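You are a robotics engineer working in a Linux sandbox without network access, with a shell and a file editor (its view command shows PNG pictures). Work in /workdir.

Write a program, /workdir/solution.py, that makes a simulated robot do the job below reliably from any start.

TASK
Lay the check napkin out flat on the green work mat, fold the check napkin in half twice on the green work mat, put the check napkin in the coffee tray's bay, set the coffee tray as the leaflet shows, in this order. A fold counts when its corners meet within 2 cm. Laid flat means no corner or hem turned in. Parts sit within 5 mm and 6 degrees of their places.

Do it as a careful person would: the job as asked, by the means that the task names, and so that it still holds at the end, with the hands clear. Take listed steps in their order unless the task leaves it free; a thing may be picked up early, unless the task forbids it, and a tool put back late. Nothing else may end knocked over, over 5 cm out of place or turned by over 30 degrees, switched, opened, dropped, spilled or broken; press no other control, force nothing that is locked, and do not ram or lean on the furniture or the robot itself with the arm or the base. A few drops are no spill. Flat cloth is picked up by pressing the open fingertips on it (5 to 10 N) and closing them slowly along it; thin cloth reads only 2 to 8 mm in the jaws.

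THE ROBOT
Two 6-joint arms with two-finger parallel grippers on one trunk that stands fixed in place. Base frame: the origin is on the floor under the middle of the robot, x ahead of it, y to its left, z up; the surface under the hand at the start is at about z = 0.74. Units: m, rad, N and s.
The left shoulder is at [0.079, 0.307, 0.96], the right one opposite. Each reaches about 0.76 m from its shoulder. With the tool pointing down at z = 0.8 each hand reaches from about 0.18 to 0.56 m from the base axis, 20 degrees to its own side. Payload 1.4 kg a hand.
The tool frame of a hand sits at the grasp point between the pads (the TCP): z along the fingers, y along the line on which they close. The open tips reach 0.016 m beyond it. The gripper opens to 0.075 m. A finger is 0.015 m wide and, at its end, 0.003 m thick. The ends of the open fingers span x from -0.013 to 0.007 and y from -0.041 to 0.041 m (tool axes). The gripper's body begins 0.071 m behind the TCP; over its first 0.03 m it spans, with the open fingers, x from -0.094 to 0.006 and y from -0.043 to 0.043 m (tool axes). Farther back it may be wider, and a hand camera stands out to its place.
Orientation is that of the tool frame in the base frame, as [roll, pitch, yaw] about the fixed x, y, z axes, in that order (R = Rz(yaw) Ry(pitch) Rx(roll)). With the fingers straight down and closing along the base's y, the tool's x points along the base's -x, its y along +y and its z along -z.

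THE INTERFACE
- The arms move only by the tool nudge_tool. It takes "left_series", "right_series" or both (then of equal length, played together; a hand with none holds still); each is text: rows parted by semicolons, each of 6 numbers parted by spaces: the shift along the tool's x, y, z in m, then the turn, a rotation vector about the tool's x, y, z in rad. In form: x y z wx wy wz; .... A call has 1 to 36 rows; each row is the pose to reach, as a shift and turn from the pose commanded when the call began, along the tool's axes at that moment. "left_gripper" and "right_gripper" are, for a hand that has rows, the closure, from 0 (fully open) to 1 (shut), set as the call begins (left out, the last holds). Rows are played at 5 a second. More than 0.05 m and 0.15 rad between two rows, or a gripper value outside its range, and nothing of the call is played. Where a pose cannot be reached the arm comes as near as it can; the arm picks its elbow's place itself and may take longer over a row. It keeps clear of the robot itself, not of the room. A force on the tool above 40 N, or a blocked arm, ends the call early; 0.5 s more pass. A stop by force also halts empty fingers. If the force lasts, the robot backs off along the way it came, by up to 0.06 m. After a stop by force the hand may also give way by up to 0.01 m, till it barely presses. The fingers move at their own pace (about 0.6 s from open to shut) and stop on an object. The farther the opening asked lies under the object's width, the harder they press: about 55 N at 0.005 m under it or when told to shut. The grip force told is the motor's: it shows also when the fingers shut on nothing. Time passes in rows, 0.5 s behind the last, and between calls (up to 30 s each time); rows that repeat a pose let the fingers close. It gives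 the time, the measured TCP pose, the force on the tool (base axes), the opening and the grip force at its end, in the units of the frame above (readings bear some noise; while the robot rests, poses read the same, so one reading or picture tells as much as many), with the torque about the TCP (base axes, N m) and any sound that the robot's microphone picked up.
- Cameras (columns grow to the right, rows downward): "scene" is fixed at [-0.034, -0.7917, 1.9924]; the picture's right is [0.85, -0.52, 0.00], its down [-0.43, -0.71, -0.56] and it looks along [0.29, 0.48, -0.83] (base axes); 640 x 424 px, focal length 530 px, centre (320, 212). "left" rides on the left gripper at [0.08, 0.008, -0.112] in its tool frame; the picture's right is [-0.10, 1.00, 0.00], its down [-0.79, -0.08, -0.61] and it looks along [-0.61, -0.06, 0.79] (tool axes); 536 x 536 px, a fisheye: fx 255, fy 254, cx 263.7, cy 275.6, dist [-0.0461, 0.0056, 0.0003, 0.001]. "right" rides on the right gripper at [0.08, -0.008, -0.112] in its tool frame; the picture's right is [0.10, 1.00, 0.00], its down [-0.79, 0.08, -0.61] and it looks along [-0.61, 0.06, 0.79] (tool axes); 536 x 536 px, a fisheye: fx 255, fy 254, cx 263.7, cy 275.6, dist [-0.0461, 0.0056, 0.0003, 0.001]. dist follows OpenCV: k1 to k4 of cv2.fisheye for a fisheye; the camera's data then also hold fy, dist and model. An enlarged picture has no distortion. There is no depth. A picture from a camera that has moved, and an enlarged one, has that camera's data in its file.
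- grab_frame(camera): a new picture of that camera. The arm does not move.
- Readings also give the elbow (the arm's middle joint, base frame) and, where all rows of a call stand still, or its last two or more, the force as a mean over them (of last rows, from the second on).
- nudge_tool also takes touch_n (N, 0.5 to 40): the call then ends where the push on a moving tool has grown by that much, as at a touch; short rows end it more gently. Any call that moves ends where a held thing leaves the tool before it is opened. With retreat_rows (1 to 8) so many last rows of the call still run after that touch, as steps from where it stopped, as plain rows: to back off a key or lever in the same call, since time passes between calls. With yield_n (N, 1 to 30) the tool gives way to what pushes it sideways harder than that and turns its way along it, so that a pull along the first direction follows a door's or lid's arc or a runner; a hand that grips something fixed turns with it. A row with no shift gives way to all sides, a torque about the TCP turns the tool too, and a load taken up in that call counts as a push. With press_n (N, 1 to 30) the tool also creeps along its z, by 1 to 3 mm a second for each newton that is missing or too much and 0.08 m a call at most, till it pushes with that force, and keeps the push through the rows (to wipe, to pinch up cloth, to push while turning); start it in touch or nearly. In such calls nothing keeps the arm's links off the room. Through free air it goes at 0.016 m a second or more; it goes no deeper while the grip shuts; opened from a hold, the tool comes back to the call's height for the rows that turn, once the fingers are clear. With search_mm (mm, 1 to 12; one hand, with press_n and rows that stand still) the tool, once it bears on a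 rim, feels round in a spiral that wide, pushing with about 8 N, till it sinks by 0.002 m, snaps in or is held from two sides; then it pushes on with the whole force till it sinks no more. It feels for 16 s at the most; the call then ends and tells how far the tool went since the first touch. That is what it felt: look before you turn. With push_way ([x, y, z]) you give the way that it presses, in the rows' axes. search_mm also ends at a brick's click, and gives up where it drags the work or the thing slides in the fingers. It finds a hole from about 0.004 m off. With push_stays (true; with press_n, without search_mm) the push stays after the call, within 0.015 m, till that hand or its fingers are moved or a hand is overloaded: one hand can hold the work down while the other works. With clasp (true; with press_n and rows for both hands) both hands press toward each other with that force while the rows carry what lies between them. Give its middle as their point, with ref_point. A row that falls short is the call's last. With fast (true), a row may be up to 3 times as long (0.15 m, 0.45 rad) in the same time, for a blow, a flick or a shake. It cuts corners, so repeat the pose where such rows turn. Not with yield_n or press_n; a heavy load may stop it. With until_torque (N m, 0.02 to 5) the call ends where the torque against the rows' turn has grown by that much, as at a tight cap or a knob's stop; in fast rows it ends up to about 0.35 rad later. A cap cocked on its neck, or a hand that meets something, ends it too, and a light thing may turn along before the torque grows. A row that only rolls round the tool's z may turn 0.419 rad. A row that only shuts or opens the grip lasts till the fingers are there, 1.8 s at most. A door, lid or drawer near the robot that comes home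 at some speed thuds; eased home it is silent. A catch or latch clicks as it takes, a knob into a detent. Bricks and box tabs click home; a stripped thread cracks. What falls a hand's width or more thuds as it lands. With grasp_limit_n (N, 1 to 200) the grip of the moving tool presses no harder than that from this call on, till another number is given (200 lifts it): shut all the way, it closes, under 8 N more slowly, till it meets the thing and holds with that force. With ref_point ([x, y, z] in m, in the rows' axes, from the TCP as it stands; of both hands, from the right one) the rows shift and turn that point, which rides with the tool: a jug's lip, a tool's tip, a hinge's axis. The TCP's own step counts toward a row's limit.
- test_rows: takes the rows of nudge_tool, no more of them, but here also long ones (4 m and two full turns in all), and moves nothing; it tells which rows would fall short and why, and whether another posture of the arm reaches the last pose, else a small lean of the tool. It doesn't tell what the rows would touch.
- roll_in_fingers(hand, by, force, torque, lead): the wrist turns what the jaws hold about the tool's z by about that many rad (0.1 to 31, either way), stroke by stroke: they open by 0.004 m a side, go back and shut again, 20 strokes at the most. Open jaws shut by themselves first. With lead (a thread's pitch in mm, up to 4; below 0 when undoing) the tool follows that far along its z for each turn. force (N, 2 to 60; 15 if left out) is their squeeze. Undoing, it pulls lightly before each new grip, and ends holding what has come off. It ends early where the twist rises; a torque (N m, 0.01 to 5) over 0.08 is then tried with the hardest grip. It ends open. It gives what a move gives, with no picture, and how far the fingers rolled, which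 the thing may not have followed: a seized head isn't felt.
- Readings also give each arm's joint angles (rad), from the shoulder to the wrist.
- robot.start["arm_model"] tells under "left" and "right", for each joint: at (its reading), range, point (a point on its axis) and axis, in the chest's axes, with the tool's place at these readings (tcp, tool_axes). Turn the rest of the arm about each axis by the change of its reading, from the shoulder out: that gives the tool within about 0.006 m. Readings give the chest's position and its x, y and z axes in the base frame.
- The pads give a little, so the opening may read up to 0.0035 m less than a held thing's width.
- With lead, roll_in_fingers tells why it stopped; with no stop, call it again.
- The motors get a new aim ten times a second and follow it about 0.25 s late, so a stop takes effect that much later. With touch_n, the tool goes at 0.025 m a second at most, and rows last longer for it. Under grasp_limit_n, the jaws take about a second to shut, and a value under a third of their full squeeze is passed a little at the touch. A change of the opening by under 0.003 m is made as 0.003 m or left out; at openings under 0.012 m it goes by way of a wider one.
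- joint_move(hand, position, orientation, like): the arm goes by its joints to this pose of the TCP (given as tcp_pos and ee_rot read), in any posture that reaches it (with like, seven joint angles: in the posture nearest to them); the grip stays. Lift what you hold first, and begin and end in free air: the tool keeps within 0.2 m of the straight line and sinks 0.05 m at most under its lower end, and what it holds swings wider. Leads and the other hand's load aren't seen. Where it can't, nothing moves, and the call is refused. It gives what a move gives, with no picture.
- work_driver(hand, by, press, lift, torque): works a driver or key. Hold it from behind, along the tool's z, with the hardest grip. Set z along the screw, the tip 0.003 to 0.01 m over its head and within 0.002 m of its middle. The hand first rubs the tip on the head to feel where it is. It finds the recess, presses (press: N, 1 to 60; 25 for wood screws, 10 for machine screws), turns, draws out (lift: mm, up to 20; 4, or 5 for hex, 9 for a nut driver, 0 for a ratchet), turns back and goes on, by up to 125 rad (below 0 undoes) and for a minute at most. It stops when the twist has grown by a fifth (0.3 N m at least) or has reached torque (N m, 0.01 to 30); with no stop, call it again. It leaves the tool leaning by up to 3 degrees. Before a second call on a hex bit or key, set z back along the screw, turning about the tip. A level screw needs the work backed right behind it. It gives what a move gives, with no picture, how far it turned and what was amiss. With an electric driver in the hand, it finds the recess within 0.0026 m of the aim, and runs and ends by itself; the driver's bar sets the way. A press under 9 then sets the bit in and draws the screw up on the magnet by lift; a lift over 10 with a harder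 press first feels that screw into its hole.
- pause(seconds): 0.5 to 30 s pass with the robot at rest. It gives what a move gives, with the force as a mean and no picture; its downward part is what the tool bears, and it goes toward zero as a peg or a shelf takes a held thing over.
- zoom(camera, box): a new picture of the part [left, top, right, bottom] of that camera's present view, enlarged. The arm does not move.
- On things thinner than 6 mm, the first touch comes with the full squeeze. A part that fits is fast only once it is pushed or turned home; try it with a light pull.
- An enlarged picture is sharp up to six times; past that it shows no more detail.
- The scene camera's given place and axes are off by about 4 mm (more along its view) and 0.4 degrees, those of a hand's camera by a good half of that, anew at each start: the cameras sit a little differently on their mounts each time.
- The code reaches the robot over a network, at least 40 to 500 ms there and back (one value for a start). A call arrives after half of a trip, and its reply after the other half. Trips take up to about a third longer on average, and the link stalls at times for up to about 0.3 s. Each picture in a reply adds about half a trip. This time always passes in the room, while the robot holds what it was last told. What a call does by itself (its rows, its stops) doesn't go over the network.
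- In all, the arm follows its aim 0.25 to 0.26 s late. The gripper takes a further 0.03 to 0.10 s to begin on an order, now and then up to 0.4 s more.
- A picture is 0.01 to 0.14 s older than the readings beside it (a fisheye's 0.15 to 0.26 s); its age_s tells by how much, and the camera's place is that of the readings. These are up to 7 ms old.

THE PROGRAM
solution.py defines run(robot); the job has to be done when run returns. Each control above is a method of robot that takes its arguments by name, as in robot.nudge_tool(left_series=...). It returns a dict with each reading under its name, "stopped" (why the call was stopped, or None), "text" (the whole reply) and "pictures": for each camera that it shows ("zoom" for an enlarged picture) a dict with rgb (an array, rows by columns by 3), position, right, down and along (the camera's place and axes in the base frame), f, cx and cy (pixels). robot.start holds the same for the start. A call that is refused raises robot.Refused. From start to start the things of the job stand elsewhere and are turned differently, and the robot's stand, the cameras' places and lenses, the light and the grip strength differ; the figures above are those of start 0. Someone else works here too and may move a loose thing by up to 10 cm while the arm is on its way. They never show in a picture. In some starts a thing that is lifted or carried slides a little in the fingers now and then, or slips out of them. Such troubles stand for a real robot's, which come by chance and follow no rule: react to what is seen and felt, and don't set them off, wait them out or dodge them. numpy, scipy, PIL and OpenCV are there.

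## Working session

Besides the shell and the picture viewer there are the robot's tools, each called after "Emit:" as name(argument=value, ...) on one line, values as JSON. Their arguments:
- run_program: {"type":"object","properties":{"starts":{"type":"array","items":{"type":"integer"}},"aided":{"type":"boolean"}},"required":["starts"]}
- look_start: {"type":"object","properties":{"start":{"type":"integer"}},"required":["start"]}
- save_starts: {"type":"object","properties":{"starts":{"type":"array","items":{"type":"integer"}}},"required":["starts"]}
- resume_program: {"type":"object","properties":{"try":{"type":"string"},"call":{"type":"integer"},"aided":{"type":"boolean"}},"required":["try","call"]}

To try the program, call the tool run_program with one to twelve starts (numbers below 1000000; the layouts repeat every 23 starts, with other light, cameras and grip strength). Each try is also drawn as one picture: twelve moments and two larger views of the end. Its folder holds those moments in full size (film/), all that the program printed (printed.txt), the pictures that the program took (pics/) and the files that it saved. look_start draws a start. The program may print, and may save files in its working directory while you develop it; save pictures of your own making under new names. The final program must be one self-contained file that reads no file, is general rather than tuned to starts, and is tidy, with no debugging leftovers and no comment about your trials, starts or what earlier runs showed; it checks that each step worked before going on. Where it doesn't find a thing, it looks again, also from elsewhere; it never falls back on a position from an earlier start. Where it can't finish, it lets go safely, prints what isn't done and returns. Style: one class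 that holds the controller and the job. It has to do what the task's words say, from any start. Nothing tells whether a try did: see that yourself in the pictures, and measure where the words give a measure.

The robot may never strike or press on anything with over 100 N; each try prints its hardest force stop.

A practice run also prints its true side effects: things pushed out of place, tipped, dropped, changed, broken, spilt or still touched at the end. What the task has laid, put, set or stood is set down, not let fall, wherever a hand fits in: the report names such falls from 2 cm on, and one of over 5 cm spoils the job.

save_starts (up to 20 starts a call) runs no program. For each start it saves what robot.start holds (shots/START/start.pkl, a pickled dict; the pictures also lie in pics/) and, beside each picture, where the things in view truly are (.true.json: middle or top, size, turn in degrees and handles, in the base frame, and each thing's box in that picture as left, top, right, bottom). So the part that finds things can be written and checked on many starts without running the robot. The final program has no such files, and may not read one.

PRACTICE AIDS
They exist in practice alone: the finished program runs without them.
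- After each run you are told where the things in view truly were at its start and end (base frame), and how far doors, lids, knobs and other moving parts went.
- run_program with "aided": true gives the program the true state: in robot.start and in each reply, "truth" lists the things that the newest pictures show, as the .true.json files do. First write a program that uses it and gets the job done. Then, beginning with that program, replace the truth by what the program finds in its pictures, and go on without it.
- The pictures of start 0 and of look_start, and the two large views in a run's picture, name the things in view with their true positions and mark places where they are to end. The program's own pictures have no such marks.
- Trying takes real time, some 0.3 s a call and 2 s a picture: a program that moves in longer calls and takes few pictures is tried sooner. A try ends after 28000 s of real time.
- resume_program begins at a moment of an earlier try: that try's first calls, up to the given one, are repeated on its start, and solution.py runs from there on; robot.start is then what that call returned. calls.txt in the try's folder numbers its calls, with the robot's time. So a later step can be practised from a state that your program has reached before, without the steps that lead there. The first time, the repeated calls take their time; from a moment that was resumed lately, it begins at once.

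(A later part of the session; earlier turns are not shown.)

```bash
cd /workdir && ls && wc -l src/*.py
```

```text
__pycache__
big.py
cal.pkl
core0.py
core1.py
crockviews.json
cz.py
e.py
e10.py
e11.py
e2.py
e3.py
e4.py
e5.py
e6.py
e7.py
e8.py
e9.py
e_cloth.py
e_parts_exp.py
edges.json
ex.py
ex2.py
ex3.py
ex4.py
kin.py
lib.py
log.txt
lr.sh
mk.sh
mont.py
pics
pl.py
res.sh
runs
seq.py
shots
show.py
snaps.py
solution.py
src
src_bak1
src_bak2
src_bak3
src_bak4
src_bak5
src_bak6
src_bak7
start0
t1.py
t10.py
t11.py
t12.py
t13.py
t14.py
t15.py
t16.py
t17.py
t18.py
t19.py
t2.py
t20.py
t21.py
t22.py
t23.py
t24.py
t25.py
t26.py
t27.py
t28.py
t3.py
t4.py
t40.py
t41.py
t42.py
t43.py
t44.py
t45.py
t46.py
t47.py
t48.py
t49.py
t5.py
t50.py
t51.py
t52.py
t53.py
t54.py
t55.py
t56.py
t57.py
t58.py
t6.py
t7.py
t8.py
t9.py
tops.py
v
vis.py
vs.py
    76 src/a_head.py
   197 src/b_geom.py
    95 src/c_tray.py
   198 src/d_napkin.py
   110 src/dev.py
   178 src/e_parts.py
   422 src/k_motion.py
   398 src/l_cloth.py
   238 src/m_parts.py
  1912 total
```

```bash
cd /workdir && cat src/l_cloth.py
```

```text
    # ------------------------------------------------------------ handling the napkin

    def read_napkin(self, view, middle, half=0.29):
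        off_limits = [(self.tray, TRAY_HALF + 0.008), (self.crockery, CROCKERY_HALF + 0.008)]
        return read_napkin(view, middle, off_limits, half)

    def find_napkin(self):
        """Look at the napkin from above, and from elsewhere till a view shows all of it."""
        work = self.work + [NAPKIN / 2, 0]
        place, best = self.napkin_at, None
        for hand, z, back, aside in (("right", 1.04, 0.12, 0), ("right", 1.08, 0.12, -0.15), ("left", 1.06, 0.12, 0.1),
                                     ("left", 1.08, 0.18, 0.25), ("right", 1.08, 0.18, -0.3)):
            place = place if best or place is self.napkin_at and not aside else work + [0, aside]
            self.travel({h: self.viewpoint(h, place, z, back) if h == hand else self.parked(h) for h in HANDS}, hold=1)
            napkin = self.read_napkin(self.look(hand), place)
            if napkin and (not best or napkin["area"] > best["area"] or napkin["cut"].sum() < 8):
                best, place = napkin, napkin["middle"]
                if napkin["cut"].sum() < 8:
                    break
        if not best:
            raise Trouble("the napkin isn't found")
        self.napkin_at = best["middle"]
        return best

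    def refined(self, hand, napkin, place):
        """A place on the napkin, corrected by a close look from the hand that hovers over it."""
        closer = self.read_napkin(self.look(hand), place, 0.25)
        ahead = -0.012 * self.goal[hand][1][:2, 0]
        shift, fit = shift_between(napkin, closer, place + ahead) if closer else (np.zeros(2), 0)
        self.pr("SHIFT", hand, shift, fit)
        if fit < 0.7 or length(shift) > 0.035:
            raise Trouble("the napkin has moved")
        return place + shift

    def holds_cloth(self, hand):
        return 0.0007 < self.width(hand) < 0.02

    def press_on_cloth(self, grips, shifts=None, opening=None):
        """Press the fingertips on the mat. The arms give a little toward their shoulders."""
        poses = {}
        for hand, (place, *stance) in grips.items():
            place = place + 0.002 * unit(place - self.shoulder(hand)) + (shifts[hand] if shifts else 0)
            poses[hand] = standing(place, 0.002, *stance)
        self.move(poses, pace=0.015, opening=opening, push=dict.fromkeys(grips, -7 * UP), slips=True)

    def work_jaws(self, grips, start, end, outward):
        """Take the pressed jaws from one opening to another, while each hand moves so that only
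        its outward fingertip slides."""
        for width in np.linspace(start, end, 5)[1:]:
            shifts = {hand: (width - start) / 2 * outward[hand] for hand in grips}
            self.press_on_cloth(grips, shifts, dict.fromkeys(grips, width) if end > start else None)
            if end < start:
                self.jaws(dict.fromkeys(grips, width), grasp_limit_n=30, slips=True)

    def hover(self, grips, opening):
        """Go over grips, which map a hand to (place, heading, lean[, tilt]), to look closely."""
        poses = {hand: standing(place, 0.085, *stance) for hand, (place, *stance) in grips.items()}
        self.travel({**{hand: self.parked(hand) for hand in HANDS}, **poses},
                    opening=dict.fromkeys(grips, opening), hold=1)

    def pinch(self, napkin, grips, outward=None):
        """Pinch up the napkin at the grips over which the hands hover. With outward, only the
        fingertip on that side slides."""
        grips = {hand: (self.refined(hand, napkin, place), *stance) for hand, (place, *stance) in grips.items()}
        self.move({hand: standing(place, 0.022, *stance) for hand, (place, *stance) in grips.items()}, pace=0.03)
        self.settle(grips, within=0.002, tries=2)
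        self.press_on_cloth(grips)
        self.snap("press")
        if outward:
            self.work_jaws(grips, SCOOP, 0, outward)
        for limit in (30, 200):
            self.jaws(dict.fromkeys(grips, 0), grasp_limit_n=limit, slips=True)
        self.snap("shut")
        self.move({hand: self.raised(hand, TABLE + 0.012) for hand in grips}, pace=0.01, slips=True)
        self.pr("W", [self.width(hand) for hand in grips])
        if not all(map(self.holds_cloth, grips)):
            raise Trouble("a pinch came up empty")

    def scoop(self, napkin, edge, inward, heading):
        """Take all layers at an edge: one fingertip holds them down while the other, set on the
        mat beside them, pushes them up against it. Gives the place of the grip."""
        grips = {"right": (edge + (PLEAT - SCOOP / 2) * inward, heading, 0, 2.5 * inward @ way(heading + 90))}
        self.hover(grips, SCOOP)
        self.pinch(napkin, grips, {"right": -inward})
        return self.goal["right"][0][:2]

    def stroke_out(self, start, outward):
        """Pin the cloth at a place with one fingertip and stroke it outward with the other."""
        headings = [(heading_of(outward) + turn, 0) for turn in (-90, 90)]
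        stances = {hand: self.stance(hand, start + 0.035 * outward, headings, (TABLE, TABLE + 0.06)) for hand in HANDS}
        hand = min(HANDS[::-1], key=lambda hand: stances[hand][1] if stances[hand] else 90)
        if not stances[hand]:
            raise Trouble("the napkin is out of reach")
        heading, lean = stances[hand]
        stance = heading, lean, self.P.get("tilt", 3.5) * outward @ way(heading + 90)
        self.travel({**{other: self.parked(other) for other in HANDS}, hand: standing(start, 0.035, *stance)},
                    TABLE + 0.06, opening={hand: 0})
        self.settle([hand], within=0.003, tries=1)
        self.press_on_cloth({hand: (start, *stance)})
        self.snap("pinned")
        self.work_jaws({hand: (start, *stance)}, 0, 0.072, {hand: outward})
        self.snap("stroked")
        self.move({hand: self.raised(hand, TABLE + 0.06)})
        self.lay4("stroked")

    def let_go(self, opening=PINCH):
        self.jaws(dict.fromkeys(HANDS, opening))
        self.snap("open")
        self.move({hand: self.raised(hand) for hand in HANDS})

    def span(self):
        return length(self.pose("left")[0] - self.pose("right")[0])

    def held(self, grips, middle, z, span, along=90, lean=10):
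        """Both hands' poses, with the line from the right to the left one turned to a heading."""
        turn = wrap(along - heading_of(grips["left"][0] - grips["right"][0]))
        poses = {}
        for hand, (_, heading, _) in grips.items():
            place = middle + SIDE[hand] * span / 2 * way(along)
            bearing = heading_of(place - self.shoulder(hand))
            heading = bearing + np.clip(wrap(heading - bearing) + turn, -103, 103)
            facing = -SIDE[hand] * way(along) @ way(heading)
            poses[hand] = at_height(place, TABLE + z), pointing(heading, lean + facing * np.clip(250 * (0.24 - span), 0, 25))
        return poses

    def lay(self, grips, start, end, drop, span, tilt, stubs=False):
        """Lay what hangs by its drop from both hands, drawing it from one place to another. The
        fingertips tilt ahead, so that a hem can't roll under, or back, so that a fold lies even.
        Where stubs hang beside the grips, the hands swing inward as these land."""
        run, back = length(end - start), unit(start - end)
        spare = max(run - drop - 0.02, 0)
        steps = [(run, drop + 0.015, 0), (run - 0.03 - 0.7 * spare, drop - 0.015 - 0.2 * spare, 0),
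                 (0.058 + 0.5 * spare, 0.055, 0)]
        if stubs:
            swing = np.clip(span - 0.178, 0, 0.052)
            steps += [(0.03, 0.042, 0), (0.012, 0.034, 0), (0.01, 0.02, 0.7 * swing), (0.008, 0.008, swing),
                      (0.008, 0.004, swing), (0, 0.004, 0)]
        else:
            steps += [(0.008 + 0.5 * spare, 0.02, 0), (0.004, 0.012, 0), (0, 0.006, 0)]
        tilted = rotation(np.radians(tilt) * np.cross(UP, np.r_[back, 0]))
        poses = [{hand: (tip, tilted @ axes if z < 0.06 else axes)
                  for hand, (tip, axes) in self.held(grips, end + short * back, z, span - slack).items()}
                 for short, z, slack in steps]
        self.move(poses[0], pace=0.035, hold=3)
        for part, pace in ((poses[1:5], 0.028), (poses[5:], 0.007)) if stubs else ((poses[1:], 0.028),):
            self.move({hand: [pose[hand] for pose in part] for hand in HANDS}, pace=pace)
        self.snap("down")

    def grips_near(self, hand, napkin, tip, line):
        """Grips on a tip of the outline, as (cost, (place, heading, lean)). A pinch takes best
        where it closes along the weave with both fingertips on the cloth."""
        places = napkin["places"][napkin["mask"] & (length(napkin["places"] - tip) < 0.06)]
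        places = places[np.argsort(length(places - tip))]
        weave = looked_up(napkin, "weave", places).mean()
        inward = unit(places.mean(0) - tip)
        options = [(tip + 0.02 * inward, heading_of(inward) + turn, cost)
                   for turn, cost in ((0, 50), (180, 55), (45, 75), (-45, 75), (90, 90), (-90, 90))]
        for heading in np.degrees(np.angle(weave)) / 4 + np.arange(0, 360, 90) if abs(weave) > 0.4 else ():
            feet = placed(np.r_[0, 0, heading], [[-0.006, 0.02], [0.01, 0.02], [-0.006, -0.02], [0.01, -0.02]])
            fits = looked_up(napkin, "depth", places[:, None] + feet).min(1) > 0.005
            if fits.any() and length(places[fits.argmax()] - tip) < 0.048:
                options.append((places[fits.argmax()], heading, 12 * abs(np.sin(np.radians(heading - line)))))
        grips = []
        for place, heading, cost in sorted(options, key=lambda option: option[2]):
            stance = len(grips) < 3 and self.stance(
                hand, place, [(heading + turn, abs(turn)) for turn in (0, 10, -10)], most_lean=40)
            for lean in (stance[1], stance[1] + 20) if stance else ():
                if lean <= 40:
                    grips.append((cost + 0.7 * lean, (place, stance[0], lean)))
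        return grips

    def has_room(self, grips):
        """Whether the hands can take these grips and carry the napkin by them."""
        span = length(grips["left"][0] - grips["right"][0])
        poses = [{hand: standing(place, z, *stance) for hand, (place, *stance) in grips.items()} for z in (0, 0.11)]
        poses.append(self.held(grips, self.work + [0.15, 0], 0.33, span - PINCH))
        return span > 0.12 and all(self.room(pose, spare=0.025) > 0.008 for pose in poses)

    def hem_grips(self, napkin, tried):
        """Grips that close along the best far hem near its two ends, or None. Hems near the places
        in tried come last."""
        plans = []
        for worth, ends in hems_of(napkin) if napkin["area"] > 0.37 else ():
            grips = {}
            for hand, (place, heading) in zip(HANDS, ends[::-1]):
                stance = self.stance(hand, place, [(heading - 90 + turn, abs(turn)) for turn in (0, 10, -10)])
                if stance and abs(wrap(heading - 90)) < 65:
                    grips[hand] = place, *stance
            if len(grips) == 2 and self.has_room(grips):
                middle = (ends[0][0] + ends[1][0]) / 2
                cost = sum(0.1 * abs(heading) + 0.2 * lean for _, heading, lean in grips.values())
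                cost += sum(25 * (length(middle - place) < 0.07) for place in tried)
                plans.append((500 * worth - cost, len(plans), grips))
                self.pr("  hem", round(500 * worth), round(cost), [(g[0].round(3), round(g[1]), g[2]) for g in grips.values()])
        return max(plans)[2] if plans and max(plans)[0] > 0 else None

    def tip_grips(self, napkin, tried):
        """Grips on both ends of the napkin's longest reach that the hands can get at."""
        pairs = [(length(left - right) - 0.1 * abs(unit(left - right)[0])
                  - sum(0.2 * (length((left + right) / 2 - place) < 0.03) for place in tried), left, right)
                 for left, right in permutations(tips_of(napkin), 2) if left[1] > right[1]]
        for _, left, right in sorted(pairs, key=lambda pair: -pair[0]):
            line = heading_of(left - right)
            choices = product(self.grips_near("left", napkin, left, line), self.grips_near("right", napkin, right, line))
            for choice in sorted(choices, key=lambda choice: choice[0][0] + choice[1][0]):
                grips = dict(zip(HANDS, (grip for _, grip in choice)))
                if self.has_room(grips):
                    return grips
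        raise Trouble("the napkin is out of reach")

    def hang(self, grips, middle):
        """Lift the napkin and draw it taut between the hands. Gives their distance."""
        over = np.array([self.work[0] + 0.15, middle])
        span = min(self.span() - 0.006, 0.28)
        self.travel(self.held(grips, over, 0.345, span), height=TABLE + 0.15, pace=0.035)
        while span < 0.34 and span - self.span() < 0.006:
            span += 0.008 if span < 0.25 else 0.015
            self.move(self.held(grips, over, 0.345, span))
        self.pr("SPAN", span, self.span())
        self.nap("hang")
        return self.span() - 0.003

    def spread_by_tips(self, napkin, grips):
        """Lift the heap by two tips and draw it out toward the robot. Gives where it was held."""
        self.hover(grips, PINCH)
        self.pinch(napkin, grips)
        span = self.hang(grips, self.work[1])
        end = self.work + [0.026, 0]
        self.lay(grips, self.work + [0.36, 0], end, 0.24 if span > 0.3 else 0.3, span, 30)
        self.let_go()
        return end

    def spread_by_hem(self, napkin, grips):
        """Lift the napkin by a hem, lay it down with the same face up and stroke out the pinches.
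        Gives where it was held."""
        left, right = (grips[hand][0] for hand in HANDS)
        self.hover(grips, PINCH)
        self.pinch(napkin, {"left": grips["left"]})
        tip, axes = self.goal["left"]
        self.move({"left": (at_height(tip[:2] + 0.015 * unit(right - left), TABLE + 0.04), axes)}, pace=0.015)
        self.pinch(napkin, {"right": grips["right"]})
        span = self.hang(grips, self.work[1])
        start, end = self.work - [0.05, 0], self.work + [0.31, 0]
        down = {}
        for hand in HANDS:
            place = end + SIDE[hand] * span / 2 * way(90)
            down[hand] = place, *(self.stance(hand, place, [(0, 0), (-10 * SIDE[hand], 10)], (TABLE, TABLE + 0.05)) or (0, 45))
        self.lay(grips, start, end, 0.32, span, max(lean for _, _, lean in down.values()) - 10, stubs=True)
        self.press_on_cloth(down)
        self.work_jaws(down, 0, PINCH + 0.002, {hand: SIDE[hand] * way(90) for hand in HANDS})
        self.snap("ironed")
        self.move({hand: self.raised(hand) for hand in HANDS})
        return end

    def spread(self, napkin):
        """One pass toward lying flat: by a hem if one can be had, else by two tips."""
        grips, spread = self.hem_grips(napkin, self.tried), self.spread_by_hem
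        if not grips:
            grips, spread = self.tip_grips(napkin, self.tried), self.spread_by_tips
        self.tried = self.tried[-3:] + [(grips["left"][0] + grips["right"][0]) / 2]
        self.tried = [spread(napkin, grips)]
        self.napkin_at = self.work + [NAPKIN / 2, 0]

    def fold_lengthwise(self, napkin):
        """Pinch up both ends of the middle line, lift the napkin by them and lay it down double."""
        middles = side_middles(napkin)
        first = (middles @ way(90)).argmax()
        right, left = halving_thread(napkin, heading_of(middles[first] - middles[first - 2]))
        line = heading_of(left - right)
        grips = {hand: (end - SIDE[hand] * 0.012 * way(line), line + 90 + 90 * SIDE[hand], 10)
                 for hand, end in zip(HANDS, (left, right))}
        self.hover(grips, PINCH)
        self.pinch(napkin, grips)
        left, right = (self.goal[hand][0][:2] for hand in HANDS)
        span = length(left - right)
        self.move(self.held(grips, (left + right) / 2, 0.205, span, line), pace=0.025)
        self.pr("SPAN", span, self.span())
        self.nap("hang")
        self.lay(grips, self.fold_at + [0.255, 0], self.fold_at, 0.175, span, -25)
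        self.let_go(0.02)
        self.napkin_at = self.fold_at + [NAPKIN / 4, 0]

    def fold_over(self, napkin):
        """Carry the left end of the doubled napkin over onto the right one, turning the hand with
        it. The grip leaves the hem curled back, so that is smoothed out."""
        hand = "right"
        end, start = sorted(side_middles(napkin), key=lambda middle: middle[1])[::3]
        across, heading = unit(end - start), heading_of(start - end) - 90
        landing = end - (PLEAT + 0.002) * across
        self.hover({hand: (landing, heading)}, SCOOP)
        landing = self.refined(hand, napkin, landing)
        grip = self.scoop(napkin, start, across, heading)
        radius = length(landing - grip) / 2
        self.move({hand: [standing(grip + (1 - np.cos(np.radians(angle))) / 2 * (landing - grip),
                                   0.013 + 0.85 * radius * np.sin(np.radians(angle)) ** 1.3, heading,
                                   tilt=np.interp(angle, [60, 160], [0, 55]))
                          for angle in (15, 35, 60, 90, 120, 145, 165, 180)]}, pace=0.02)
        self.jaws({hand: 0.016})
        tip, axes = self.goal[hand]
        self.move({hand: (tip - 0.07 * axes[:, 2] + 0.02 * UP, axes)}, pace=0.02)
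        self.lay4("out")
        for aside in (0.055, 0, -0.055):
            self.smooth(landing + PLEAT * across + aside * way(heading), heading)
        self.napkin_at = end - NAPKIN / 4 * across

    def smooth(self, hem, heading):
        """Hold the napkin down near its fold with the left hand, and wipe its top half out to the
        right, past a place on its hem, with one fingertip of the right hand."""
        def pin(z):
            return standing(hem + 0.145 * way(heading + 90), z, heading, tilt=-45)

        def wipe(short, z):
            return standing(hem + (short - JAW / 2) * way(heading + 90), z, heading, tilt=-6)

        self.travel({"left": pin(0.03), "right": wipe(0.095, 0.05)}, TABLE + 0.06, opening={"left": 0, "right": JAW})
        self.move({"left": pin(0.003)}, pace=0.015, push={"left": -9 * UP})
        self.move({"right": [wipe(0.095, 0.024), wipe(0.095, 0.002), wipe(-0.012, 0.002)]}, pace=0.013)
        self.move({hand: self.raised(hand, TABLE + 0.06) for hand in HANDS})
        self.lay4("smoothed")

    def put_in_bay(self, napkin):
        """Take the folded napkin by its far hems, turn it to the right and draw it over the rim
        into the bay. Held by its hems, its layers can't shift."""
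        hand = "right"
        folds, hems = sorted(side_middles(napkin), key=lambda middle: middle[0])[::3]
        heading = heading_of(hems - folds) + 90
        grip = self.scoop(napkin, hems, unit(folds - hems), heading)
        self.travel({hand: standing(grip + [0.01, 0], 0.06, heading)}, TABLE + 0.06, pace=0.022)
        left = way(self.tray[2] + 90)
        end = placed(self.tray, [BAY, 0]) - (NAPKIN / 4 - PLEAT) * left
        rim = end + 0.19 * left
        turned = grip + min(length(rim - grip) / 2, 0.1) * unit(rim - grip) + [0.03, 0]
        self.move({hand: [standing(turned, 0.06, (heading + 2 * self.tray[2]) / 3)] + [
            standing(place, z, self.tray[2]) for place, z in ((rim, 0.06), (end + 0.04 * left, 0.06), (end, 0.026))]},
            pace=0.022)
        self.jaws({hand: 0.06})
        self.move({hand: self.raised(hand)})

    def napkin_in_bay(self):
        """What a view from above shows of the napkin in and round the bay, or None."""
        bay = placed(self.tray, [BAY, 0])
        self.travel({"right": self.viewpoint("right", bay, 1.02), "left": self.parked("left")}, hold=1)
        view = self.look("right")
        self.sight_tray(view)
        return read_napkin(self.calibrated(view), bay, [], 0.22)

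    def folds_in(self, napkin):
        """How many even folds the napkin's outline shows, or None where it isn't neat."""
        corners, short, stray = quadrangle(napkin)
        sides = np.sort(length(corners - np.roll(corners, 1, 0)))
        self.pr("QUAD area %.2f" % napkin["area"], corners.round(3).tolist(), "short", short.round(3), "stray %.3f" % stray, "sides", sides.round(3))
        for folds, (parts, leeway) in enumerate((([1, 1, 1, 1], 0.01), ([2, 2, 1, 1], 0.012), ([2, 2, 2, 2], 0.016))):
            if max(short.max(), stray) < leeway and np.abs(sides - NAPKIN / np.array(parts)).max() < leeway + 0.007:
                return folds
        return None

    def release_napkin(self):
        """After a failed step: set the napkin down, open the jaws and take the hands apart."""
        apart = 0.02 * unit((self.pose("left")[0] - self.pose("right")[0]) * [1, 1, 0])
        if self.room(self.goal) < 0.03:
            self.attempt(self.move, {hand: (tip + SIDE[hand] * apart, axes) for hand, (tip, axes) in self.goal.items()})
        holding = {hand: (at_height(tip, min(tip[2], TABLE + 0.03)), axes)
                   for hand, (tip, axes) in self.goal.items() if self.holds_cloth(hand)}
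        if holding:
            self.attempt(self.move, holding, pace=0.03)
        self.attempt(self.let_go)
        self.withdraw()

    def clear_the_mat(self):
        """Choose where to work, clear of the crockery, and slide the coffee tray to the right of it."""
        crockery = placed(self.crockery, CROCKERY_HALF * np.array([[1, -1], [-1, -1]]))[:, 1].min()
        self.work = np.array([max(self.mat_edge + 0.035, 0.295), min(0.0, crockery - 0.25)])
        x = max(self.mat_edge + 0.03, 0.305)
        self.fold_at = np.array([x, min(self.work[1], np.sqrt(0.512 ** 2 - (x + 0.066) ** 2) - 0.415)])
        self.napkin_at = self.work + [NAPKIN / 2, 0]
        self.aside = np.array([min(self.work[0] + 0.2, self.mat_edge + 0.28),
                               min(self.work[1] - 0.42, self.fold_at[1] - 0.39), 0])
        self.beside = np.array([max(self.mat_edge + 0.14, 0.34), min(crockery - 0.24, 0.05), 90])
        self.home = self.tray
        self.slide_tray(self.aside)

    def do_napkin(self):
        """Flatten, fold and stow the napkin. A step that leaves it untidy starts this anew."""
        folds = None
        for _ in range(self.P.get("steps", 24)):
            try:
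                napkin = self.find_napkin()
                seen = self.folds_in(napkin)
                folds = seen if seen == 0 or (folds is not None and seen in (folds, folds + 1)) else None
                self.lay4("folds %s" % folds)
                if folds == 2:
                    return self.put_in_bay(napkin)
                {None: self.spread, 0: self.fold_lengthwise, 1: self.fold_over}[folds](napkin)
            except Trouble as trouble:
                self.pr("FAILED", trouble)
                self.release_napkin()
        raise Trouble("the napkin doesn't come out neat")
```

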